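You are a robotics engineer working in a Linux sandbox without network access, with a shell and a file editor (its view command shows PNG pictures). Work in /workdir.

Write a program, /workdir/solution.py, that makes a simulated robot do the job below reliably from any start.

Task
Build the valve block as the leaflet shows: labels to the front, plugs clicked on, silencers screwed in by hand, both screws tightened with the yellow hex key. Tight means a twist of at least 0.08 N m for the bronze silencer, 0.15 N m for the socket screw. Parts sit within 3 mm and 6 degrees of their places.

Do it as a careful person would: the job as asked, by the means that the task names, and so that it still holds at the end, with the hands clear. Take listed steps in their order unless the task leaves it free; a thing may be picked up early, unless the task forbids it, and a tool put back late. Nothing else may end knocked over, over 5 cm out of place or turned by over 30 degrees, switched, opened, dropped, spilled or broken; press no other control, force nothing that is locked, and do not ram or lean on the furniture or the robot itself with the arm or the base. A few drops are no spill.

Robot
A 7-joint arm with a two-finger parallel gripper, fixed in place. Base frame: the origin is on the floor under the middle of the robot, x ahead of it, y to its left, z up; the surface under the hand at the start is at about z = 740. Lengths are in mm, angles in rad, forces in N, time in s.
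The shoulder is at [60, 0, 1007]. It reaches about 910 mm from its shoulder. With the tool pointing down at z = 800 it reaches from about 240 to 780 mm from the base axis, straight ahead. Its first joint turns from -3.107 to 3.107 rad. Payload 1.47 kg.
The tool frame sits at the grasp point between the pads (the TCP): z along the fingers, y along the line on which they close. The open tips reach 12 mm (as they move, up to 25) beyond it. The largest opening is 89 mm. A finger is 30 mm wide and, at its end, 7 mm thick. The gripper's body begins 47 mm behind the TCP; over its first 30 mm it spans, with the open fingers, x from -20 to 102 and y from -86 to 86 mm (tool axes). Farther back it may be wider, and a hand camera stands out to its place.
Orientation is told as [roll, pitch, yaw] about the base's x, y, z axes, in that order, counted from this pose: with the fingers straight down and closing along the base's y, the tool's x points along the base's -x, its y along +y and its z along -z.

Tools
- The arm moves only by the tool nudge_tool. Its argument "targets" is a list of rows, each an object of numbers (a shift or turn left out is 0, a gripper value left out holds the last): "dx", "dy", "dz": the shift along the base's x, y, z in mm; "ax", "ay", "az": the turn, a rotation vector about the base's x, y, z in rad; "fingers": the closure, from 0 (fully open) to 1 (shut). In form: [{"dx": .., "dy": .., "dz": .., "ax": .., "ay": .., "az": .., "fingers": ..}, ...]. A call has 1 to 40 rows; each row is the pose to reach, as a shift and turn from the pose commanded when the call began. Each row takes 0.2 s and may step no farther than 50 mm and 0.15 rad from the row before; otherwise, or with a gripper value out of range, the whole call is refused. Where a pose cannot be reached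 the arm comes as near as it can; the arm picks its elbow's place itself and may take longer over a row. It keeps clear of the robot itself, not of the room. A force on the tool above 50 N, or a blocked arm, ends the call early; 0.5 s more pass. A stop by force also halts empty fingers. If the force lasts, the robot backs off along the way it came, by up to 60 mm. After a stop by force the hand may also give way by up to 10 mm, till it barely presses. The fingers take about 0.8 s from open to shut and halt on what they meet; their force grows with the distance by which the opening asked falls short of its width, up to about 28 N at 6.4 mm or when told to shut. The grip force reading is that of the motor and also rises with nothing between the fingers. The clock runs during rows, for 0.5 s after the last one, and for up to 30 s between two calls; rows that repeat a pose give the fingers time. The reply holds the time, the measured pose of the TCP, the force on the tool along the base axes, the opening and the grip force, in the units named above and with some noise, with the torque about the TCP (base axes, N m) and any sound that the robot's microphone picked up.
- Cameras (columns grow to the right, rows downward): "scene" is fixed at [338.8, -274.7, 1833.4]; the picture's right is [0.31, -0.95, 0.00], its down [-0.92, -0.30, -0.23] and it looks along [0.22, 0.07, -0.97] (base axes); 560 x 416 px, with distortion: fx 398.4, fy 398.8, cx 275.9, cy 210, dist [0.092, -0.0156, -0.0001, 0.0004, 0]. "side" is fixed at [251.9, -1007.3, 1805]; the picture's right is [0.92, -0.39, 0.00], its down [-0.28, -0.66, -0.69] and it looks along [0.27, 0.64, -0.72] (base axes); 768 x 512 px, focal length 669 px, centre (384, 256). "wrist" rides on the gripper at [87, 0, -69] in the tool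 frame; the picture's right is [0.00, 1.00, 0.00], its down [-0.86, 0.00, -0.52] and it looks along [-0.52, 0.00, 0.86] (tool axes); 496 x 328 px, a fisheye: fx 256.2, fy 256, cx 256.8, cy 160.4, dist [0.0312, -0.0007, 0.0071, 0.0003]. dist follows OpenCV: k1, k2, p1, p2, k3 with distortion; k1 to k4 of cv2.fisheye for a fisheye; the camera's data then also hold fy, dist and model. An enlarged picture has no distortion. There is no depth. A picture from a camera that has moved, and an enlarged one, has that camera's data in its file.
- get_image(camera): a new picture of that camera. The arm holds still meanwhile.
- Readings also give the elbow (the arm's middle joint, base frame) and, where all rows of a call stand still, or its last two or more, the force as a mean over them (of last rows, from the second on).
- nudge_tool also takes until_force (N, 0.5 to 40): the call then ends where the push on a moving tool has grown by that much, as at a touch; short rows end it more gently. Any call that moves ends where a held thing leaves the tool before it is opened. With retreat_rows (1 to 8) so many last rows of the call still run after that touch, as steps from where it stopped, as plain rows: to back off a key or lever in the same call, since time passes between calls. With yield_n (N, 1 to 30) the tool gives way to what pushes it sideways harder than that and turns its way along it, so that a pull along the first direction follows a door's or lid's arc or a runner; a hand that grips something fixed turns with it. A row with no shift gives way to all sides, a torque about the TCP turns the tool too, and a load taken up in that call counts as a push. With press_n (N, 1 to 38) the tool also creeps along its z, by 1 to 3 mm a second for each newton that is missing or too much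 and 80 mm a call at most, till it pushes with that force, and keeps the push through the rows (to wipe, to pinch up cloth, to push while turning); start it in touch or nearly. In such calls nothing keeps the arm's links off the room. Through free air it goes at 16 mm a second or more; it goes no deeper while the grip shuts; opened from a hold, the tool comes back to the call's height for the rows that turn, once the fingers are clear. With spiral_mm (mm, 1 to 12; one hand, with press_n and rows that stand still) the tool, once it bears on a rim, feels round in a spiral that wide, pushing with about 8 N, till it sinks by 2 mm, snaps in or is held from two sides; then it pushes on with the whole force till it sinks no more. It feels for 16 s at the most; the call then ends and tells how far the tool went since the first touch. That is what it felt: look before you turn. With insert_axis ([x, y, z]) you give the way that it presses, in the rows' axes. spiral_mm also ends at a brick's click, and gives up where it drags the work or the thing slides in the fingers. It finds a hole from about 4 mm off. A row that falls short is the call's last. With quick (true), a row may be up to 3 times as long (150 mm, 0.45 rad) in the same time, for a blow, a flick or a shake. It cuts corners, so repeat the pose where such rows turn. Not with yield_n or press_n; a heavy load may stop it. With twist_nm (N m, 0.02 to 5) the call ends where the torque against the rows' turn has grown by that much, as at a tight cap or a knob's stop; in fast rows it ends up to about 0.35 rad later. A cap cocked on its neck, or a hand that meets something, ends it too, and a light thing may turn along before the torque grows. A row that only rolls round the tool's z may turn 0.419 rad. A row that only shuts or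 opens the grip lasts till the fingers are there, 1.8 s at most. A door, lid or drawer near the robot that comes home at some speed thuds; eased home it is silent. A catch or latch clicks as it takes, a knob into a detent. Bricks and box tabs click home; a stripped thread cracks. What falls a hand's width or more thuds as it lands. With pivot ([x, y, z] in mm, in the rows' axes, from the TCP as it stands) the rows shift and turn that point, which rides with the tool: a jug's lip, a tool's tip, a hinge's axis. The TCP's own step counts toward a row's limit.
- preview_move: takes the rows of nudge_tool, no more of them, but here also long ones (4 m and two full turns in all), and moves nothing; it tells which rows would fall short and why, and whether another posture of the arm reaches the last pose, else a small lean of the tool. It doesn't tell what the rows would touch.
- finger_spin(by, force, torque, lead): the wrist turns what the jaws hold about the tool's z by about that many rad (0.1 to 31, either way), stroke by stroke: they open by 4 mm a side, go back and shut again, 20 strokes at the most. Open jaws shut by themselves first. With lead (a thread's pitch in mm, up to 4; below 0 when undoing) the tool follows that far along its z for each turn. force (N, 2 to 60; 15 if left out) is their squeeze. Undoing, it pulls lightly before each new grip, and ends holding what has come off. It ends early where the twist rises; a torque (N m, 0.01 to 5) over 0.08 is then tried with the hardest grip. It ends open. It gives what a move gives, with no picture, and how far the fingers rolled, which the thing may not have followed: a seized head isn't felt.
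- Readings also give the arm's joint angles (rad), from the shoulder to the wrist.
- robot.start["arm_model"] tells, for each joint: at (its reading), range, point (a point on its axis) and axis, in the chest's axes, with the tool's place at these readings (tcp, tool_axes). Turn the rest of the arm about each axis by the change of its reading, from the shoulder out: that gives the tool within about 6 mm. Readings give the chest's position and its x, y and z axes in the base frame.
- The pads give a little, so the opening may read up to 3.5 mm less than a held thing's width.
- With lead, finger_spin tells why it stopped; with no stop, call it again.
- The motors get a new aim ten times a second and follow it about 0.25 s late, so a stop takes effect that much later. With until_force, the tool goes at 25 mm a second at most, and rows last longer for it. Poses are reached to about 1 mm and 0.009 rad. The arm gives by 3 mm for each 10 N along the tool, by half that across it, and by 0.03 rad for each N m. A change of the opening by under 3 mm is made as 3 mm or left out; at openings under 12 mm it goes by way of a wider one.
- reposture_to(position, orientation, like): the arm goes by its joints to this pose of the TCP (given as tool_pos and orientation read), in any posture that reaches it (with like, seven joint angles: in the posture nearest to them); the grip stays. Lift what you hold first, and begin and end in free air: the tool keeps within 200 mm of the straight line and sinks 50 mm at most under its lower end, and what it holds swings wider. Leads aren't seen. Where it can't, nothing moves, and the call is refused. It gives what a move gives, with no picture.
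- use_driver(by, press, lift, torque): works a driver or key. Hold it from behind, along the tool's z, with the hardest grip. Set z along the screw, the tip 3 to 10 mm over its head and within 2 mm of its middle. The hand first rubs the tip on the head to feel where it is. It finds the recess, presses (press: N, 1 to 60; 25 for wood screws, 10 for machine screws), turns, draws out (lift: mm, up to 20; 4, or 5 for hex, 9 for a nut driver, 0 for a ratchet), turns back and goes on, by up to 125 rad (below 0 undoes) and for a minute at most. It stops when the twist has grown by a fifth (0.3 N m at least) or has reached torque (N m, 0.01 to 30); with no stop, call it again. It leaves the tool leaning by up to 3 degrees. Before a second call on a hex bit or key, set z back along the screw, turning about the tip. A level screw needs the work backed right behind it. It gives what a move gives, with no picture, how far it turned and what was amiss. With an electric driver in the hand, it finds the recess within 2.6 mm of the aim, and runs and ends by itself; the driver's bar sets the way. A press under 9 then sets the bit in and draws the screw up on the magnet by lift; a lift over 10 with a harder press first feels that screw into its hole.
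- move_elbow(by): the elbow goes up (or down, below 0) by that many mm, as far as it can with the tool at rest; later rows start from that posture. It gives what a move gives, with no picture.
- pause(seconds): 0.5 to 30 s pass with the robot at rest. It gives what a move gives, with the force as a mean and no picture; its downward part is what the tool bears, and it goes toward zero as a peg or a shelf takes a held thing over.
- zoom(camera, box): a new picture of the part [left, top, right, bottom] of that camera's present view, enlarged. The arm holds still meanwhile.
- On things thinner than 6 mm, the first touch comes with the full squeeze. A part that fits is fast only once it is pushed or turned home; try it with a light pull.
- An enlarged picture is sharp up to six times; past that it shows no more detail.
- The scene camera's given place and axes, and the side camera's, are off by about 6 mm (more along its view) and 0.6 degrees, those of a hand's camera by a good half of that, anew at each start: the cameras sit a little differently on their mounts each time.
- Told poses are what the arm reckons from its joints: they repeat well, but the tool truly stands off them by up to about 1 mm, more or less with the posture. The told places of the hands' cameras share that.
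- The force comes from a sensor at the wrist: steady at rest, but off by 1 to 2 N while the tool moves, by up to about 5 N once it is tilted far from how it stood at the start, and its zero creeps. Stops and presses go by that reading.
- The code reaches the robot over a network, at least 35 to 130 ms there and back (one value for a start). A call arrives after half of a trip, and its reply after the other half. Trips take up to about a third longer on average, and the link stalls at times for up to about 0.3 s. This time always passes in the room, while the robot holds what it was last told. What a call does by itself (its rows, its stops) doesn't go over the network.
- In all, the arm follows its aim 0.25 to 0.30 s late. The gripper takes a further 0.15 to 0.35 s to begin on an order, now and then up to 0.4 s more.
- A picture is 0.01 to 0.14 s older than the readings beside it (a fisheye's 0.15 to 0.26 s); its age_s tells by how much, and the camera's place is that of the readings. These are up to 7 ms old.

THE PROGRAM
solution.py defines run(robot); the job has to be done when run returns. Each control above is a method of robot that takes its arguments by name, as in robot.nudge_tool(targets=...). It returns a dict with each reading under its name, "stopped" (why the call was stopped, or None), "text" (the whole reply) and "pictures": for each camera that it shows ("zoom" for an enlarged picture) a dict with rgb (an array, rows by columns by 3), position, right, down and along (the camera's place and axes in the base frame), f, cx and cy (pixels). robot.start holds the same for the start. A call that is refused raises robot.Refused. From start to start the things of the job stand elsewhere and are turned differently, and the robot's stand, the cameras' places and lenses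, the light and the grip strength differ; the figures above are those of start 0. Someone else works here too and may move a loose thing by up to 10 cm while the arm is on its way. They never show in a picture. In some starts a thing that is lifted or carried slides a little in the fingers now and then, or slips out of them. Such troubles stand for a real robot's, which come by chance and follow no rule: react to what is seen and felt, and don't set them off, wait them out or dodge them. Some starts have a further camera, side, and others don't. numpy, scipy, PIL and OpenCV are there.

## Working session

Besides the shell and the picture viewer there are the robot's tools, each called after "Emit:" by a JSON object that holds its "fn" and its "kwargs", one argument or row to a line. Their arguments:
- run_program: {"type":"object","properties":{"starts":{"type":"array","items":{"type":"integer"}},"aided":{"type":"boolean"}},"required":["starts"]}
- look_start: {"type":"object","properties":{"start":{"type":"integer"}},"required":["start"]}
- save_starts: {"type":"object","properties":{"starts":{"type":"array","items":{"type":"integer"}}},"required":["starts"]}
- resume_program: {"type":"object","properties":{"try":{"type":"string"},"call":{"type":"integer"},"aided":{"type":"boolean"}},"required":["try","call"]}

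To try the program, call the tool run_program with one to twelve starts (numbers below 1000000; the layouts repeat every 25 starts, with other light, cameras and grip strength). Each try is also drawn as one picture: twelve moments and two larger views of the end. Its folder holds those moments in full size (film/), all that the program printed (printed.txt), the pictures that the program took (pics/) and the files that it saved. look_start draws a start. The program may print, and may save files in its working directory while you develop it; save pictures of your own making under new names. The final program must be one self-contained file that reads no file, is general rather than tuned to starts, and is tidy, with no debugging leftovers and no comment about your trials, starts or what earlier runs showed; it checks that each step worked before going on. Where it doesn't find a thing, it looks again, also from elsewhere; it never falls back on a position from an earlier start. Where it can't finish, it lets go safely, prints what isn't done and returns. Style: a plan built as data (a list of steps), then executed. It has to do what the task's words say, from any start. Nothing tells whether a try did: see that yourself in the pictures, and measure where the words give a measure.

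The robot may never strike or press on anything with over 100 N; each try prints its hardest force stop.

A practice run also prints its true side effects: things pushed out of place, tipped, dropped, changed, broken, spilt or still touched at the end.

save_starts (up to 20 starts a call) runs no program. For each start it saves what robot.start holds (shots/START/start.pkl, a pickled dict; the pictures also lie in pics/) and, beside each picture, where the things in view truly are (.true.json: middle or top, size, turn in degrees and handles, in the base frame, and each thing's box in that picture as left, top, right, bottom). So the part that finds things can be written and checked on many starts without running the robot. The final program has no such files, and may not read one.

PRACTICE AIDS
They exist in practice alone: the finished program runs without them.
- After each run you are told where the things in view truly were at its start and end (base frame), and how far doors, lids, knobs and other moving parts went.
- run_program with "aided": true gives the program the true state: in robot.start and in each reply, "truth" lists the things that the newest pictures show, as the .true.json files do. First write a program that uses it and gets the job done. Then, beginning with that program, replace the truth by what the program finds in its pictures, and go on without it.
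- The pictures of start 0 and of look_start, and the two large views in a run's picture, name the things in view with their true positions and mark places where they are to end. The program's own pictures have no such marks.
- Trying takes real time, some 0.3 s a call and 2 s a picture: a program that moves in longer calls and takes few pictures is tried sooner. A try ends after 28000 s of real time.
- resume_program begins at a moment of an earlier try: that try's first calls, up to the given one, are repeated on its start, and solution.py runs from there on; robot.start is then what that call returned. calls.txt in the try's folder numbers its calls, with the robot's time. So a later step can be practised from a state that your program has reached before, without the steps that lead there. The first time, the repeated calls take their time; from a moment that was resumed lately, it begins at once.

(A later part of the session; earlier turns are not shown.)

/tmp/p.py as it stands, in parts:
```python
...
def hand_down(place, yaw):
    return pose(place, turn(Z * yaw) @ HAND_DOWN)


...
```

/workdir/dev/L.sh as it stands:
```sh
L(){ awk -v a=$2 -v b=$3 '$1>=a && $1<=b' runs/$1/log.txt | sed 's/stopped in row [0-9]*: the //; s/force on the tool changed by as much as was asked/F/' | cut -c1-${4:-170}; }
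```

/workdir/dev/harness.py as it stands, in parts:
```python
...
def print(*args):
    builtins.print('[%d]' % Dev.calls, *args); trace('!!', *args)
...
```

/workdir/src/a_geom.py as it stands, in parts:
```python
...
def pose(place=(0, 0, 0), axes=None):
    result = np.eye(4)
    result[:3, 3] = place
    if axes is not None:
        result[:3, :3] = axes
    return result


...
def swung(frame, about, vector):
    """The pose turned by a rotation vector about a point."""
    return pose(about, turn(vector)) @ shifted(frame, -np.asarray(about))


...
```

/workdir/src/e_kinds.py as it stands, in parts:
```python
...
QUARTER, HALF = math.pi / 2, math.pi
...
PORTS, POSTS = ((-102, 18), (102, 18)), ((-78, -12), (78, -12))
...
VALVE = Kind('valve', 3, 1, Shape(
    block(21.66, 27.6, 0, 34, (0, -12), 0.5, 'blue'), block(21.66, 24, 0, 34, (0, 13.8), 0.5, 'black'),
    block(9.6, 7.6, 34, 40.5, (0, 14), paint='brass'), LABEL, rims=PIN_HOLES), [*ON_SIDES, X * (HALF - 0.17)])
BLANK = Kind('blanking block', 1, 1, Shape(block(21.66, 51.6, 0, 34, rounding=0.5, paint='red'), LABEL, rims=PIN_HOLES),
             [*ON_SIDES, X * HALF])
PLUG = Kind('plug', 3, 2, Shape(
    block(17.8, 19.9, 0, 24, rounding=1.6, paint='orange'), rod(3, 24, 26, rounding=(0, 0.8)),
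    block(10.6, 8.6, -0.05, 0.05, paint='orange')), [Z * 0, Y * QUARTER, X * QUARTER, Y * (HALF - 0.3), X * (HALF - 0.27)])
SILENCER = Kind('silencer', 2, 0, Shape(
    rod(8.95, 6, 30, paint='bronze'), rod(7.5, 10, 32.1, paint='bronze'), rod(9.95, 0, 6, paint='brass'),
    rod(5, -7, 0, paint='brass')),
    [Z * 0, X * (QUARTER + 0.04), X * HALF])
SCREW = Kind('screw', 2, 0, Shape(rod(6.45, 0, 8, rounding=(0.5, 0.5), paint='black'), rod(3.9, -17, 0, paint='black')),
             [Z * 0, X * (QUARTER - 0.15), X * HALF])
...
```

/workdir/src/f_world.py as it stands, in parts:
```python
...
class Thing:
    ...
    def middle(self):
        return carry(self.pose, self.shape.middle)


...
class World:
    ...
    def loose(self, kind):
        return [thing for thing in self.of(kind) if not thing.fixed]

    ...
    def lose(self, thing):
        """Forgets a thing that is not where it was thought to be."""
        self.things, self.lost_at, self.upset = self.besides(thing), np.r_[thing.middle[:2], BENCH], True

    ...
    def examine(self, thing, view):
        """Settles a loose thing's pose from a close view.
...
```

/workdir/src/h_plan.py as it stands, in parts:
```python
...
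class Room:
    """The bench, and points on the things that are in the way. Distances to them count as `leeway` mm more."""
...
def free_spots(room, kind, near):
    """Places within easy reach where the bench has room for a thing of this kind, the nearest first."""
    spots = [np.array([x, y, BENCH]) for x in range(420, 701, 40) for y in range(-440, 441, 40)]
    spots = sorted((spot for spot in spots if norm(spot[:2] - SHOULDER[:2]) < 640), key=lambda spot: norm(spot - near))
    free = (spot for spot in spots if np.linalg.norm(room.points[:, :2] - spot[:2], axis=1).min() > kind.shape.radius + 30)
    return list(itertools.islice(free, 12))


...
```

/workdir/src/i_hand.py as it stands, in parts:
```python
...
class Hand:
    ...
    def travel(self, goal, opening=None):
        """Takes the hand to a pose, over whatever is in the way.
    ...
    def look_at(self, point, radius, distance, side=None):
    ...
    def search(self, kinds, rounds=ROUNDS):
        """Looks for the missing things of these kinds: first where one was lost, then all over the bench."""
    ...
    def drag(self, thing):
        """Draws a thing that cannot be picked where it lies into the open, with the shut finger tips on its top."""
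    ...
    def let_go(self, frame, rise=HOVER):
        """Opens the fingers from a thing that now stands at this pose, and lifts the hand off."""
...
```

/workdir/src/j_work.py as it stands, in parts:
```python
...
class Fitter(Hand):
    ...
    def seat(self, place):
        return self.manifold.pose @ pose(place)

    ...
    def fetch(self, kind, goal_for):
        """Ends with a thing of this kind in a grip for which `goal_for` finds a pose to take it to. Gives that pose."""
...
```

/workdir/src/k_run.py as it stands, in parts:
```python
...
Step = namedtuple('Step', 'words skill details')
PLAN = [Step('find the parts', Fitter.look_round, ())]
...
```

Emit:
{"fn": "run_program", "kwargs": {
  "starts": [112,113,114,115]
}}

```text
start 112: the program ran to its end; ended at 136 s after 80 calls; force stops 0; side effects: none; picture: runs/035_start112/film.png
truly, at the start (base frame, mm): air valve middle [698.0, 339.0, 760.0], turned -23.0 degrees; air valve middle [746.0, 254.0, 760.0], turned -84.0 degrees; air valve middle [742.0, 193.0, 760.0], turned -61.0 degrees; blanking block middle [590.0, 419.0, 757.0], turned 105.0 degrees; clamp bar middle [429.0, -239.0, 747.0], turned -100.0 degrees; indicator plug middle [551.0, 216.0, 753.0], turned -54.0 degrees; indicator plug middle [627.0, 245.0, 749.0], turned -74.0 degrees; indicator plug middle [545.0, 77.0, 753.0], turned -124.0 degrees; bronze silencer middle [602.0, -291.0, 778.0], turned -107.0 degrees; socket screw middle [578.0, -371.0, 761.0], turned -107.0 degrees; bronze silencer middle [590.0, -331.0, 778.0], turned -107.0 degrees; socket screw middle [566.0, -411.0, 761.0], turned -107.0 degrees; t-handle hex key middle [731.0, -215.0, 801.0], turned -58.0 degrees; parts holder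 middle [584.0, -351.0, 753.0], turned -107.0 degrees; key holder middle [731.0, -215.0, 766.0], turned -58.0 degrees
truly, at the end (base frame, mm): air valve middle [698.0, 339.0, 760.0], turned -23.0 degrees; air valve middle [746.0, 254.0, 760.0], turned -84.0 degrees; air valve middle [742.0, 193.0, 760.0], turned -61.0 degrees; blanking block middle [590.0, 419.0, 757.0], turned 105.0 degrees; clamp bar middle [629.0, -30.0, 816.0], turned 90.0 degrees; indicator plug middle [551.0, 216.0, 753.0], turned -54.0 degrees; indicator plug middle [627.0, 245.0, 749.0], turned -74.0 degrees; indicator plug middle [545.0, 77.0, 753.0], turned -124.0 degrees; bronze silencer middle [602.0, -291.0, 778.0], turned -107.0 degrees; socket screw middle [578.0, -371.0, 761.0], turned -107.0 degrees; bronze silencer middle [590.0, -331.0, 778.0], turned -107.0 degrees; socket screw middle [566.0, -411.0, 761.0], turned -107.0 degrees; t-handle hex key middle [731.0, -215.0, 801.0], turned -58.0 degrees; key holder middle [731.0, -215.0, 766.0], turned -58.0 degrees; leaflet middle [903.0, -20.0, 873.0], turned -91.0 degrees; parts holder middle [584.0, -351.0, 753.0], turned -107.0 degrees
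[34] lay the clamp bar on its posts: a pose is out of reach
[39] lay the clamp bar on its posts: DROPPED on purpose at [403. 117. 811.]
[54] lay the clamp bar on its posts: DROPPED on purpose at [407. 117. 827.]
[80] done

start 113: the program ran to its end; ended at 121 s after 64 calls; force stops 0; side effects: none; picture: runs/035_start113/film.png
truly, at the start (base frame, mm): air valve middle [775.0, 364.0, 760.0], turned -78.0 degrees; air valve middle [792.0, 255.0, 760.0], turned -74.0 degrees; air valve middle [676.0, 204.0, 760.0], turned -103.0 degrees; blanking block middle [542.0, 445.0, 757.0], turned -39.0 degrees; clamp bar middle [412.0, 195.0, 747.0], turned 93.0 degrees; indicator plug middle [671.0, 345.0, 753.0], turned -53.0 degrees; indicator plug middle [639.0, 278.0, 749.0], turned 48.0 degrees; indicator plug middle [539.0, 117.0, 753.0], turned -90.0 degrees; bronze silencer middle [472.0, -114.0, 778.0], turned -68.0 degrees; socket screw middle [503.0, -192.0, 761.0], turned -68.0 degrees; bronze silencer middle [488.0, -153.0, 778.0], turned -68.0 degrees; socket screw middle [519.0, -231.0, 761.0], turned -68.0 degrees
truly, at the end (base frame, mm): air valve middle [775.0, 364.0, 760.0], turned -78.0 degrees; air valve middle [792.0, 255.0, 760.0], turned -74.0 degrees; air valve middle [676.0, 204.0, 760.0], turned -103.0 degrees; blanking block middle [542.0, 445.0, 757.0], turned -39.0 degrees; clamp bar middle [629.0, 20.0, 816.0], turned -90.0 degrees; indicator plug middle [671.0, 345.0, 753.0], turned -53.0 degrees; indicator plug middle [639.0, 278.0, 749.0], turned 48.0 degrees; indicator plug middle [539.0, 117.0, 753.0], turned -90.0 degrees; bronze silencer middle [472.0, -114.0, 778.0], turned -68.0 degrees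; socket screw middle [503.0, -192.0, 761.0], turned -68.0 degrees; bronze silencer middle [488.0, -153.0, 778.0], turned -68.0 degrees; socket screw middle [519.0, -231.0, 761.0], turned -68.0 degrees; t-handle hex key middle [696.0, -199.0, 801.0], turned -128.0 degrees; key holder middle [696.0, -199.0, 766.0], turned -128.0 degrees; parts holder middle [496.0, -172.0, 753.0], turned -68.0 degrees; leaflet middle [903.0, -6.0, 873.0], turned -90.0 degrees
[34] lay the clamp bar on its posts: a pose is out of reach
[39] lay the clamp bar on its posts: DROPPED on purpose at [409.  -3. 830.]
[50] lay the clamp bar on its posts: a pose is out of reach
[64] done

start 114: the program ran to its end; ended at 186 s after 112 calls; force stops 0; side effects: none; picture: runs/035_start114/film.png
truly, at the start (base frame, mm): air valve middle [674.0, 271.0, 760.0], turned -108.0 degrees; air valve middle [787.0, 131.0, 760.0], turned 144.0 degrees; air valve middle [658.0, 126.0, 760.0], turned -73.0 degrees; blanking block middle [749.0, 379.0, 757.0], turned -122.0 degrees; clamp bar middle [451.0, 64.0, 747.0], turned -177.0 degrees; indicator plug middle [481.0, 263.0, 749.0], turned 3.0 degrees; indicator plug middle [530.0, 177.0, 753.0], turned -110.0 degrees; indicator plug middle [577.0, 145.0, 753.0], turned -81.0 degrees; bronze silencer middle [517.0, -332.0, 778.0], turned -50.0 degrees; socket screw middle [570.0, -396.0, 761.0], turned -50.0 degrees; bronze silencer middle [544.0, -364.0, 778.0], turned -50.0 degrees; socket screw middle [597.0, -429.0, 761.0], turned -50.0 degrees
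truly, at the end (base frame, mm): air valve middle [674.0, 271.0, 760.0], turned -108.0 degrees; air valve middle [787.0, 131.0, 760.0], turned 144.0 degrees; air valve middle [658.0, 126.0, 760.0], turned -73.0 degrees; blanking block middle [749.0, 379.0, 757.0], turned -122.0 degrees; clamp bar middle [629.0, -80.0, 816.0], turned -90.0 degrees; indicator plug middle [481.0, 263.0, 749.0], turned 3.0 degrees; indicator plug middle [530.0, 177.0, 753.0], turned -110.0 degrees; indicator plug middle [577.0, 145.0, 753.0], turned -81.0 degrees; bronze silencer middle [517.0, -332.0, 778.0], turned -50.0 degrees; socket screw middle [570.0, -396.0, 761.0], turned -50.0 degrees; bronze silencer middle [544.0, -364.0, 778.0], turned -50.0 degrees; socket screw middle [597.0, -429.0, 761.0], turned -50.0 degrees; t-handle hex key middle [723.0, -284.0, 801.0], turned -81.0 degrees; key holder middle [723.0, -284.0, 766.0], turned -81.0 degrees; leaflet middle [906.0, -152.0, 873.0], turned -87.0 degrees; parts holder middle [557.0, -380.0, 753.0], turned -50.0 degrees
[39] lay the clamp bar on its posts: DROPPED on purpose at [460.  -5. 821.]
[50] lay the clamp bar on its posts: a pose is out of reach
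[55] lay the clamp bar on its posts: DROPPED on purpose at [454. -84. 823.]
[112] done

start 115: the program ran to its end; ended at 155 s after 85 calls; force stops 0; side effects: none; picture: runs/035_start115/film.png
truly, at the start (base frame, mm): air valve middle [669.0, 177.0, 760.0], turned -93.0 degrees; air valve middle [758.0, 95.0, 760.0], turned -100.0 degrees; air valve middle [682.0, 25.0, 760.0], turned 12.0 degrees; blanking block middle [680.0, 297.0, 757.0], turned 123.0 degrees; clamp bar middle [456.0, -55.0, 747.0], turned 156.0 degrees; indicator plug middle [596.0, 144.0, 753.0], turned -106.0 degrees; indicator plug middle [547.0, 126.0, 753.0], turned -112.0 degrees; indicator plug middle [733.0, 23.0, 753.0], turned -79.0 degrees; bronze silencer middle [522.0, -313.0, 778.0], turned -64.0 degrees; socket screw middle [559.0, -389.0, 761.0], turned -64.0 degrees; bronze silencer middle [540.0, -351.0, 778.0], turned -64.0 degrees; socket screw middle [577.0, -427.0, 761.0], turned -64.0 degrees; parts holder middle [550.0, -370.0, 753.0], turned -64.0 degrees
truly, at the end (base frame, mm): air valve middle [669.0, 177.0, 760.0], turned -93.0 degrees; air valve middle [758.0, 95.0, 760.0], turned -100.0 degrees; air valve middle [682.0, 25.0, 760.0], turned 12.0 degrees; blanking block middle [680.0, 297.0, 757.0], turned 123.0 degrees; clamp bar middle [628.0, -180.0, 816.0], turned -90.0 degrees; indicator plug middle [596.0, 144.0, 753.0], turned -106.0 degrees; indicator plug middle [547.0, 126.0, 753.0], turned -112.0 degrees; indicator plug middle [733.0, 23.0, 753.0], turned -79.0 degrees; bronze silencer middle [522.0, -313.0, 778.0], turned -64.0 degrees; socket screw middle [559.0, -389.0, 761.0], turned -64.0 degrees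; bronze silencer middle [540.0, -351.0, 778.0], turned -64.0 degrees; socket screw middle [577.0, -427.0, 761.0], turned -64.0 degrees; parts holder middle [550.0, -370.0, 753.0], turned -64.0 degrees; leaflet middle [893.0, -165.0, 873.0], turned -85.0 degrees; t-handle hex key middle [702.0, -488.0, 801.0], turned -103.0 degrees; key holder middle [701.0, -488.0, 766.0], turned -103.0 degrees
[39] lay the clamp bar on its posts: DROPPED on purpose at [ 469. -124.  802.]
[55] lay the clamp bar on its posts: DROPPED on purpose at [ 445. -122.  826.]
[64] lay the clamp bar on its posts: a pose is out of reach
[85] done
```

```bash
cd /workdir; . dev/L.sh; for s in 112 113 114 115; do echo == $s; L 035_start$s 30 200 190 | grep -v " base \| over \|====\|calib\|tap\|rim\|home" | head -40; done
```

```text
== 112
  32   69.3 before closing P(a4391 s1.00 p1.00 e1.00 m966) 0.350
  34   71.8 !! lay the clamp bar on its posts: a pose is out of reach
  39   79.6 !! lay the clamp bar on its posts: DROPPED on purpose at [403. 117. 811.]
  41   81.6 noticed clamp bar <[385.5 118.4 740.1] yaw 1.57 zz 1.00> P(a4211 s1.00 p1.00 e1.00 m1149)
  44   85.3 examined clamp bar <[386.  117.9 740.3] yaw -1.57 zz 1.00> P(a4310 s1.00 p0.99 e1.00 m954) [(10, 0), (13, 0), (13, 0), (210, 30)]
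  44   85.3 pick clamp bar <[386.  118.  740.4] yaw 1.57 zz 1.00> 26 <[44.   0.  27.9] yaw -0.00 zz -1.00> None
  47   89.9 before closing P(a4399 s1.00 p1.00 e1.00 m968) 0.427
  54   98.7 !! lay the clamp bar on its posts: DROPPED on purpose at [407. 117. 827.]
  56  100.5 noticed clamp bar <[388.3 116.7 740.1] yaw 1.58 zz 1.00> P(a4229 s1.00 p1.00 e1.00 m1150)
  59  104.2 examined clamp bar <[389.1 116.6 740.2] yaw 1.58 zz 1.00> P(a4307 s1.00 p0.99 e1.00 m954) [(2, 0), (351, 3), (401, 30), (401, 30)]
  59  104.2 pick clamp bar <[389.1 116.7 740.4] yaw 1.58 zz 1.00> 26 <[44.   0.  27.9] yaw -0.00 zz -1.00> None
  62  108.8 before closing P(a4402 s1.00 p1.00 e1.00 m969) 0.552
  67  120.8 held 0 [-0.17  0.48 -0.11][-0.001 -0.002 -0.004] P(a4406 s1.00 p0.99 e0.99 m926) P(a4406 s1.00 p0.99 e0.99 m926)
  73  128.1 held 0 [-0.19  0.08 -0.05][ 0.001 -0.001 -0.001] P(a4410 s1.00 p0.98 e0.99 m915) P(a4410 s1.00 p0.98 e0.99 m915)
  80  136.3 measured clamp bar [ 0.35 -0.1   0.03] [ 0.77  0.62 -0.35][ 0.003  0.002 -0.003] P(a4316 s1.00 p1.00 e1.00 m957)
  80  136.3 !! done
== 113
  32   72.1 before closing P(a4540 s1.00 p0.96 e1.00 m943) 0.362
  34   75.0 !! lay the clamp bar on its posts: a pose is out of reach
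  39   82.0 !! lay the clamp bar on its posts: DROPPED on purpose at [409.  -3. 830.]
  42   84.8 noticed clamp bar <[420.4  -8.6 740. ] yaw 1.07 zz 1.00> P(a4800 s1.00 p0.98 e0.99 m1173)
  45   88.5 examined clamp bar <[420.7  -8.7 740.2] yaw -2.07 zz 1.00> P(a4348 s1.00 p0.96 e1.00 m928) [(0, 0)]
  45   88.5 pick clamp bar <[420.7  -8.6 740.3] yaw 1.07 zz 1.00> 26 <[44.   0.  27.9] yaw -0.00 zz -1.00> None
  48   93.5 before closing P(a4552 s1.00 p0.96 e1.00 m945) 0.400
  50   96.4 !! lay the clamp bar on its posts: a pose is out of reach
  52  104.4 held 0 [ 0.03 -0.12 -0.69][ 0.001  0.017 -0.003] P(a4538 s1.00 p0.95 e0.83 m757) P(a4538 s1.00 p0.95 e0.83 m757)
  58  112.1 held 0 [-0.12  0.07 -0.03][-0.    0.01  0.  ] P(a4528 s1.00 p0.96 e0.97 m916) P(a4528 s1.00 p0.96 e0.97 m916)
  64  120.8 measured clamp bar [-0.25 -0.08  0.  ] [ 0.28  0.66 -0.54][ 0.002  0.002 -0.001] P(a4349 s1.00 p0.97 e0.99 m925)
  64  120.8 !! done
== 114
  32   66.0 before closing P(a4375 s1.00 p0.99 e1.00 m959) 0.462
  39   76.1 !! lay the clamp bar on its posts: DROPPED on purpose at [460.  -5. 821.]
  42   78.6 noticed clamp bar <[449.2  -6.7 740.1] yaw 1.79 zz 1.00> P(a4439 s1.00 p0.96 e0.77 m811)
  45   82.2 examined clamp bar <[449.1  -6.7 740.3] yaw -1.35 zz 1.00> P(a4295 s1.00 p0.99 e1.00 m955) [(2, 0)]
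  45   82.2 pick clamp bar <[449.1  -6.6 740.4] yaw 1.79 zz 1.00> 26 <[44.   0.  27.9] yaw -0.00 zz -1.00> None
  48   86.9 before closing P(a4387 s1.00 p1.00 e0.99 m960) 0.520
  50   89.9 !! lay the clamp bar on its posts: a pose is out of reach
  55   96.4 !! lay the clamp bar on its posts: DROPPED on purpose at [454. -84. 823.]
  58   99.0 noticed clamp bar <[472.5 -71.5 754. ] yaw 1.81 zz -1.00> P(a4293 s1.00 p1.00 e1.00 m1214)
  60  102.3 examined clamp bar <[472.4 -71.3 754.1] yaw -1.33 zz -1.00> P(a3888 s1.00 p0.97 e0.98 m884) [(2, 0), (12, 0), (88, 30), (388, 32), (468, 14), (468, 14)]
  60  102.3 pick clamp bar <[472.3 -71.2 754.2] yaw 1.81 zz -1.00> 26 <[ 46.7   0.  -16.8] yaw -0.00 zz 0.82> <[460. -87. 832.] yaw -1.57 zz 0.00>
  63  108.3 before closing P(a3015 s1.00 p0.88 e0.95 m766) 0.435
  69  116.4 held 0 [-0.1  -0.07 -0.05][0.    0.002 0.001] P(a2679 s0.89 p0.79 e0.98 m723) P(a2679 s0.89 p0.79 e0.98 m723)
  77  129.2 examined clamp bar <[458.8 -85.9 832.5] yaw -0.87 zz 0.00> P(a4319 s0.98 p0.96 e0.99 m783) [(265, 89), (383, 33)]
  77  129.2 pick clamp bar <[459.  -86.1 832.5] yaw -0.91 zz 0.00> 26 <[49.6  0.  30.5] yaw 3.14 zz -0.71> <[460. -80. 740.] yaw -1.57 zz 1.00>
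  80  135.0 before closing P(a4358 s1.00 p0.97 e0.99 m883) 1.708
  86  143.1 held 0 [ 0.03 -0.08 -0.41][ 0.    -0.019 -0.   ] P(a4378 s1.00 p0.97 e0.91 m802) P(a4378 s1.00 p0.97 e0.91 m802)
  93  153.1 examined clamp bar <[460.4 -79.5 740.2] yaw 1.57 zz 1.00> P(a4297 s1.00 p0.97 e1.00 m931) [(0, 0)]
  93  153.1 pick clamp bar <[460.4 -79.4 740.3] yaw 1.57 zz 1.00> 26 <[44.   0.  27.9] yaw -0.00 zz -1.00> None
  96  158.0 before closing P(a4384 s1.00 p0.96 e1.00 m932) 0.240
 100  169.1 held 1 [-0.59  0.   -2.94][0.001 0.055 0.001] P(a4352 s1.00 p0.95 e0.67 m569) P(a4320 s1.00 p0.96 e0.98 m912)
 106  178.4 held 0 [ 0.06  0.03 -0.03][ 0. -0.  0.] P(a4320 s1.00 p0.96 e0.98 m908) P(a4320 s1.00 p0.96 e0.98 m908)
 112  186.1 measured clamp bar [-0.12  0.23  0.  ] [ 0.03  0.75 -0.81][ 0.003  0.003 -0.002] P(a4262 s1.00 p0.97 e1.00 m932)
 112  186.1 !! done
== 115
  32   76.8 before closing P(a4453 s1.00 p0.96 e1.00 m938) 0.326
  39   86.8 !! lay the clamp bar on its posts: DROPPED on purpose at [ 469. -124.  802.]
  42   89.5 noticed clamp bar <[ 459.1 -127.5  740.1] yaw 2.05 zz 1.00> P(a4739 s1.00 p0.99 e1.00 m1183)
  45   93.8 examined clamp bar <[ 459.1 -127.5  740.2] yaw -1.09 zz 1.00> P(a4315 s1.00 p0.97 e1.00 m934) [(0, 0)]
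  45   93.8 pick clamp bar <[ 459.1 -127.4  740.4] yaw 2.05 zz 1.00> 26 <[44.   0.  27.9] yaw -0.00 zz -1.00> None
  48   98.6 before closing P(a4455 s1.00 p0.96 e1.00 m938) 0.515
  55  108.3 !! lay the clamp bar on its posts: DROPPED on purpose at [ 445. -122.  826.]
  57  110.2 noticed clamp bar <[ 428.3 -120.8  740.1] yaw 1.42 zz 1.00> P(a4176 s1.00 p0.98 e1.00 m1128)
  59  113.2 examined clamp bar <[ 428.  -120.2  740.2] yaw 1.42 zz 1.00> P(a4312 s1.00 p0.97 e1.00 m932) [(0, 0)]
  59  113.2 pick clamp bar <[ 428.  -120.1  740.3] yaw 1.42 zz 1.00> 26 <[44.   0.  27.9] yaw -0.00 zz -1.00> None
  62  118.9 before closing P(a4451 s1.00 p0.96 e1.00 m939) 0.307
  64  122.1 !! lay the clamp bar on its posts: a pose is out of reach
  67  132.2 held 0 [ 0.25 -0.28 -0.06][ 0.002 -0.004  0.003] P(a4455 s1.00 p0.96 e0.98 m920) P(a4455 s1.00 p0.96 e0.98 m920)
  73  139.7 held 0 [-0.19 -0.01 -0.05][0.001 0.    0.001] P(a4459 s1.00 p0.96 e0.99 m929) P(a4459 s1.00 p0.96 e0.99 m929)
  78  145.0 held 0 [ 0.08 -0.07 -0.07][ 0.    -0.001  0.   ] P(a4459 s1.00 p0.96 e0.96 m901) P(a4459 s1.00 p0.96 e0.96 m901)
  85  154.4 measured clamp bar [0.17 0.31 0.01] [ 0.74  0.55 -0.77][-0.     0.004  0.003] P(a4324 s1.00 p0.97 e1.00 m937)
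  85  154.4 !! done
```

```bash
cd /workdir; cat > dev/x5.py <<'E'

def trial(self):
    W=self.world
    def look(t):
        for side in (None,1.5,-1.5):
            if W.examine(t,self.look_at(t.middle,t.shape.radius+60,170+t.shape.radius,side)) is not None: return True
    def one(t):
        look(t); before=t.middle; self.drag(t); want=t.middle; force=self.arm.force; look(t)
        print('DRAG',t.kind.name,'zz %.1f'%t.pose[2,2],'want',(want-before).round(1),'got',(t.middle-before).round(1))
    for kind in (SILENCER,SCREW):
        try:
            self.fetch(kind,functools.partial(seat_for,self.seat((*PORTS[0],0))))
            spot=free_spots(Room(W.things),kind,np.array([500,0,740]))[0]
            at=hand_down(spot+Z*50,math.copysign(QUARTER,-self.arm.tool[1,0])); at=swung(at,at[:3,3],at[:3,1]*0.4)
            self.travel(at); W.lose(self.let_go(self.held_pose)); self.search([kind])
            one(min(W.loose(kind),key=lambda t:t.middle[2]))
        except Trouble as e: print('T',kind.name,e)
    for t in W.loose(PLUG)[:2]+W.loose(VALVE)[:2]+W.loose(BLANK):
        try: one(t)
        except Trouble as e: print('T',t.kind.name,e)
PLAN[1:]=[Step('drag',trial,())]
E
python3 dev/build.py exp=dev/x5.py
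```

```text
2140 lines
```

Emit:
{"fn": "run_program", "kwargs": {
  "starts": [116,123]
}}

```text
start 116: the program ran to its end; ended at 243 s after 128 calls; force stops 0; side effects: none; picture: runs/036_start116/film.png
truly, at the start (base frame, mm): air valve middle [687.0, 196.0, 760.0], turned -125.0 degrees; air valve middle [711.0, 133.0, 760.0], turned -73.0 degrees; air valve middle [687.0, 22.0, 760.0], turned 169.0 degrees; blanking block middle [593.0, 237.0, 757.0], turned -21.0 degrees; clamp bar middle [430.0, -191.0, 747.0], turned -30.0 degrees; indicator plug middle [531.0, 136.0, 749.0], turned -53.0 degrees; indicator plug middle [473.0, -15.0, 753.0], turned -125.0 degrees; indicator plug middle [582.0, 21.0, 753.0], turned -127.0 degrees; bronze silencer middle [485.0, -338.0, 778.0], turned -97.0 degrees; socket screw middle [475.0, -421.0, 761.0], turned -97.0 degrees; bronze silencer middle [480.0, -380.0, 778.0], turned -97.0 degrees; socket screw middle [470.0, -463.0, 761.0], turned -97.0 degrees
truly, at the end (base frame, mm): air valve middle [687.0, 196.0, 760.0], turned -125.0 degrees; air valve middle [688.0, 109.0, 760.0], turned -73.0 degrees; air valve middle [656.0, 22.0, 760.0], turned 170.0 degrees; blanking block middle [560.0, 237.0, 757.0], turned -21.0 degrees; clamp bar middle [430.0, -191.0, 747.0], turned -30.0 degrees; indicator plug middle [513.0, 158.0, 749.0], turned -53.0 degrees; indicator plug middle [432.0, 29.0, 753.0], turned -121.0 degrees; indicator plug middle [582.0, 21.0, 753.0], turned -127.0 degrees; bronze silencer middle [505.0, 55.0, 750.0], turned 9.0 degrees; socket screw middle [547.0, -17.0, 745.0], turned 161.0 degrees; bronze silencer middle [480.0, -380.0, 778.0], turned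 -97.0 degrees; socket screw middle [470.0, -463.0, 761.0], turned -97.0 degrees; leaflet middle [891.0, -108.0, 873.0], turned -81.0 degrees
[52] DRAG silencer zz -0.0 want [ 4.5 32.6  0. ] got [ 4.3 28.3 -0. ]
[82] DRAG screw zz 0.2 want [-14.6  18.8   0. ] got [-10.   18.6   0. ]
[92] DRAG plug zz 0.0 want [-24.7  24.7   0. ] got [-18.1  20.9  -0. ]
[100] DRAG plug zz -0.3 want [0. 0. 0.] got [-42.1  45.4  -3.8]
[110] DRAG valve zz 1.0 want [-24.7 -24.7   0. ] got [-23.1 -23.8   0.1]
[119] DRAG valve zz 1.0 want [-35.   0.   0.] got [-31.   -0.2   0. ]
[128] DRAG blanking block zz 1.0 want [-35.   0.   0.] got [-33.4   0.3   0.1]
[128] done

start 123: the program ran to its end; ended at 222 s after 127 calls; force stops 0; side effects: none; picture: runs/036_start123/film.png
truly, at the start (base frame, mm): air valve middle [787.0, 107.0, 760.0], turned -129.0 degrees; air valve middle [717.0, 138.0, 760.0], turned -107.0 degrees; air valve middle [655.0, 7.0, 760.0], turned -83.0 degrees; blanking block middle [565.0, 297.0, 757.0], turned -45.0 degrees; clamp bar middle [410.0, -188.0, 747.0], turned -164.0 degrees; indicator plug middle [598.0, 133.0, 753.0], turned -79.0 degrees; indicator plug middle [598.0, 74.0, 753.0], turned -85.0 degrees; indicator plug middle [504.0, -2.0, 753.0], turned -115.0 degrees; bronze silencer middle [449.0, -337.0, 778.0], turned -69.0 degrees; socket screw middle [479.0, -415.0, 761.0], turned -69.0 degrees; bronze silencer middle [464.0, -376.0, 778.0], turned -69.0 degrees; socket screw middle [495.0, -454.0, 761.0], turned -69.0 degrees
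truly, at the end (base frame, mm): air valve middle [787.0, 107.0, 760.0], turned -129.0 degrees; air valve middle [684.0, 138.0, 760.0], turned -107.0 degrees; air valve middle [655.0, 7.0, 760.0], turned -83.0 degrees; blanking block middle [534.0, 284.0, 757.0], turned -45.0 degrees; clamp bar middle [410.0, -188.0, 747.0], turned -164.0 degrees; indicator plug middle [572.0, 121.0, 753.0], turned -80.0 degrees; indicator plug middle [630.0, 75.0, 753.0], turned -86.0 degrees; indicator plug middle [504.0, -2.0, 753.0], turned -115.0 degrees; bronze silencer middle [426.0, 8.0, 750.0], turned 12.0 degrees; socket screw middle [552.0, 49.0, 745.0], turned -178.0 degrees; bronze silencer middle [464.0, -376.0, 778.0], turned -69.0 degrees; socket screw middle [495.0, -454.0, 761.0], turned -69.0 degrees
[53] DRAG silencer zz -0.0 want [ 0.9 30.7  0. ] got [ 0.7 25.  -0. ]
[82] DRAG screw zz 0.5 want [-11.6   5.4   0. ] got [-6.4  4.8 -7.7]
[92] DRAG plug zz 1.0 want [35.  0.  0.] got [32.1  0.9  0.1]
[102] DRAG plug zz 1.0 want [-32.3 -13.4   0. ] got [-26.6 -13.3   0.1]
[114] DRAG valve zz 1.0 want [-35.   0.   0.] got [-33.2  -0.1   0. ]
[116] T valve there is no way to get at the valve
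[127] DRAG blanking block zz 1.0 want [-32.3 -13.4   0. ] got [-30.5 -13.6   0. ]
[127] done
```

```bash
cd /workdir; python3 dev/build.py prod out=/tmp/prod.py; awk 'length>120 {print FILENAME":"FNR": "length": "$0}' src/*.py | grep -v "# dev$" | cut -c1-200; python3 -m pyflakes /tmp/prod.py 2>&1 | head
```

```text
2034 lines
unused: [] []
long lines: 10
src/b_shape.py:96: 122:                 add(np.r_[at, z - side * rounding] + out * (radius - rounding), np.cross(Z, out), out, side * Z, rounding)
src/d_view.py:35: 121:         self.mount = invert(tool) @ pose(picture['position'], np.c_[picture['right'], picture['down'], picture['along']])
src/d_view.py:194: 125:         tries = np.repeat([swung(frame, middle, plane[:, 2] * side * step / shape.radius) for side in (0, -1, 1)], 9, axis=0)
src/d_view.py:226: 121:             rows = np.c_[pull @ basis[:3, :3], np.cross(carry(invert(basis), points) - change[:3], pull @ basis[:3, :3])]
src/e_kinds.py:37: 124:         return np.linalg.norm(carry(self.like(frame, other), self.shape.hull) - carry(other, self.shape.hull), axis=1).max()
src/e_kinds.py:64: 128: KEY = Kind('hex key', 1, 2, Shape(block(76, 15.9, 88.4, 106, rounding=3.9, paint='yellow'), rod(3.3, 1.6, 88.4, paint='black')),
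src/e_kinds.py:73: 123:     block(10.6, 8.6, -0.05, 0.05, paint='orange')), [Z * 0, Y * QUARTER, X * QUARTER, Y * (HALF - 0.3), X * (HALF - 0.27)])
src/f_world.py:32: 125:         if score > max(0, 0.7 * slid[0][1]) and len(distinct) < most and all(kind.apart(frame, other) for other in distinct):
src/f_world.py:47: 121:     """The poses of a thing that leans on another that a view bears out well, given the best guesses of it lying flat."""
src/f_world.py:48: 132:     starts = [swung(guess.pose, carry(guess.pose, kind.heart), lean) for guess in flat if guess.proof.paint > 0.6 for lean in LEANS]
src/f_world.py:51: 131:     return [guess._replace(proof=guess.proof._replace(merit=guess.proof.merit - 15)) for guess in found if guess.proof.edges > 0.7]
src/f_world.py:72: 121:             frame = fit(shape, slide(shape, start, [view], (), 4)[0] if reach > 2 else start, [view], LOOSE, reach=reach)
src/f_world.py:83: 124:             return np.concatenate([(view.pixels(carry(manifold.pose, points)) - pixels).ravel() * scale / len(points) ** 0.5
src/f_world.py:86: 122:         best = least_squares(lambda change: np.r_[misses(change) / 0.2, change[:3] / 4, change[3:6] / 0.007], np.zeros(9))
src/f_world.py:135: 127:         known = [thing for thing in self.things if thing.kind.paint == kind.paint or thing.kind not in (MANIFOLD, TRAY, STAND)]
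src/f_world.py:170: 126:             for floor in {self.floor_at(view.point_at(pixel, BENCH + top + raised)) for top in (0, 26, 36, 52, 76)} | {BENCH}:
src/f_world.py:211: 126:         for kinds in ((LEAFLET,), (TRAY, STAND), (BAR, KEY, VALVE, BLANK, PLUG, SILENCER), (VALVE, PLUG, SILENCER), (SCREW,)):
src/f_world.py:227: 122:             refits = [(fit(kind.shape, guess.pose, [old], RESTING, reach=2, screens=screens), old) for old in thing.views]
src/f_world.py:235: 127:             holder.pose = fit(holder.shape, holder.pose, [view], (2, 2, 0.1, 0.003, 0.003, 0.03), screens=self.besides(holder))
src/g_arm.py:11: 121:     return [pose(start[:3, 3] + shift * k / count, turn(swing * k / count) @ start[:3, :3]) for k in range(1, count + 1)]
src/g_arm.py:56: 124:         self.note(self.robot.reposture_to(position=goal[:3, 3].tolist(), orientation=angles.tolist(), like=joints.tolist()))
src/h_plan.py:84: 123:     """The poses of a kind that look the same as this one; of a round thing that lies, those with a nearly level x axis."""
src/h_plan.py:103: 125:     least = hold.least + (0 if kind.folds or hold.axis[2] else 4 * (1 - abs(along[2])))     # well past a round side's middle
src/h_plan.py:107: 123:         free = up @ hold.heart + shifts * (up @ across) - 15 * abs(up @ across) - (hold.width / 2 + 12) * abs(up @ closing)
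src/h_plan.py:165: 123:     free = (spot for spot in spots if np.linalg.norm(room.points[:, :2] - spot[:2], axis=1).min() > kind.shape.radius + 30)
src/h_plan.py:180: 124:         for frame, _ in sorted((pair for pair in postures if pair[1] is not None), key=lambda pair: norm(pair[1] - joints)):
src/h_plan.py:202: 136:             if clears_bench(kind, pick.hold, pick.grip, rest) and all(np.abs(pick.grip - other)[:3, :3].max() > 0.2 for other in taken):
src/h_plan.py:222: 136:                     yield from (pick._replace(goal=goal) for goal in put_down(kind, pick.hold, pick.grip, leaning, room, spots, joints))
src/h_plan.py:224: 123:     if not kind.folds and thing.pose[2, 2] < -0.5:      # no grip on a round thing that stands on its head can turn it over
src/h_plan.py:230: 122:     """Where the shut finger tips can bear on a thing's top, and the shifts that draw it into the open; the best first."""
src/h_plan.py:239: 129:         return room.around(kind.shape, shifted(thing.pose, shift), 45) - 0.2 * abs(reach - 480) - 0.1 * shift @ thing.pose[:3, 2]
src/h_plan.py:246: 122:             cost = 4 * lean + abs(aside) / 11 - abs(rolling @ level(yaw)) + 0.05 * np.abs(joints_for(tool) - joints).sum()
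src/h_plan.py:280: 125:         high, low = sector(room, shifted(seat @ grip, Z * 3), seat[:3, 3], hold.width if kind is KEY else opened(hold.width))
src/h_plan.py:313: 129:         if (room.clears(between(start, first, 15), parts, margins[0]) and room.clears(between(goal, last, 15), parts, margins[1])
src/h_plan.py:323: 132:         axes = turn(np.cross(level(heading(point - SHOULDER)), Z) * lean) @ turn(Z * step * math.pi / 8) @ HAND_DOWN @ turn(Y * nod)
src/i_hand.py:12: 134: ROUNDS = [[lookout(560, 80 * way, -QUARTER * way, 0.8), lookout(562, 270 * way, QUARTER * way), lookout(600, 10 * way, QUARTER * way),
src/i_hand.py:73: 123:         if np.abs(posture - arm.joints)[[0, 1, 3, 5, 6]].max() < 0.5 and room.clears(between(arm.aim, goal, 15), parts, 6):
src/i_hand.py:136: 121:                  for x, distance, side in ((0, 270, 0.6), (50, 190, -0.3), (0, 270, HALF - 0.6), (-50, 190, HALF + 0.3))]
src/i_hand.py:142: 131:         leaflet.pose = guesses(LEAFLET, [LEAFLET.standing(leaflet.pose[:3, :3], leaflet.middle, BENCH)], views, (), most=1)[0].pose
src/i_hand.py:167: 126:         things = sorted(self.world.loose(kind), key=lambda thing: (thing.failures, norm(thing.middle - self.arm.tool[:3, 3])))
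src/i_hand.py:172: 123:         return min(plans, key=lambda plan: (plan[0].failures, plan[1] is None, bool(plan[1]) and plan[1].goal is not None))
src/i_hand.py:195: 128:             elif lead >= CERTAIN and norm(twist_of(invert(shifted(pick.pose @ pick.grip, Z * HOVER)) @ view.tool) * LEVER) < 15:
src/i_hand.py:247: 140:             slid, rival = settle(held.shape, start, view, (2, 0.3, 2, 0.03, 0.04, 0.02), pose(carry(start, self.hold.heart), axes), screens)
src/j_work.py:168: 128:         berths = [berth for berth in self.world.berths(kind) if all(norm((berth - thing.pose)[:3, 3]) > 15 for thing in others)]
src/j_work.py:236: 124:             arrived = arm.follow([swung(start, axis, Z * -each) for each in angles], twist_nm=0.07 if gone >= wary else 0.3)
src/j_work.py:272: 129:         looks = [functools.partial(self.look_at, thing.middle, radius, 110 + radius, along + side) for side in (0.7, HALF - 0.7)]
src/j_work.py:285: 126:         base = min((thing for thing in world.of(way.base) if thing.fixed), key=lambda thing: norm((thing.pose - seat)[:3, 3]))
src/j_work.py:296: 125:             gone, _ = self.wind(seen[:3, 3], min(self.stroke(seat, opened(self.hold.width)), 3.0), THREADS[kind].twist, 0.14)
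src/j_work.py:337: 131:             axis = settle(kind.shape, thing.pose, self.photo(thing.middle, 40), LOCAL, screens=self.world.besides(thing))[0][:3, 3]
src/j_work.py:344: 138:                 gone, tight = self.wind(axis, min(high - low, to_go), thread.twist / 2 if proud else thread.twist, 0.14 if proud else 0.1)
src/j_work.py:398: 121:         if world.examine(key, self.photo(key.middle, key.shape.radius + 22)) is None or not world.berthed(KEY, key.pose):
python3.13: No module named pyflakes
```

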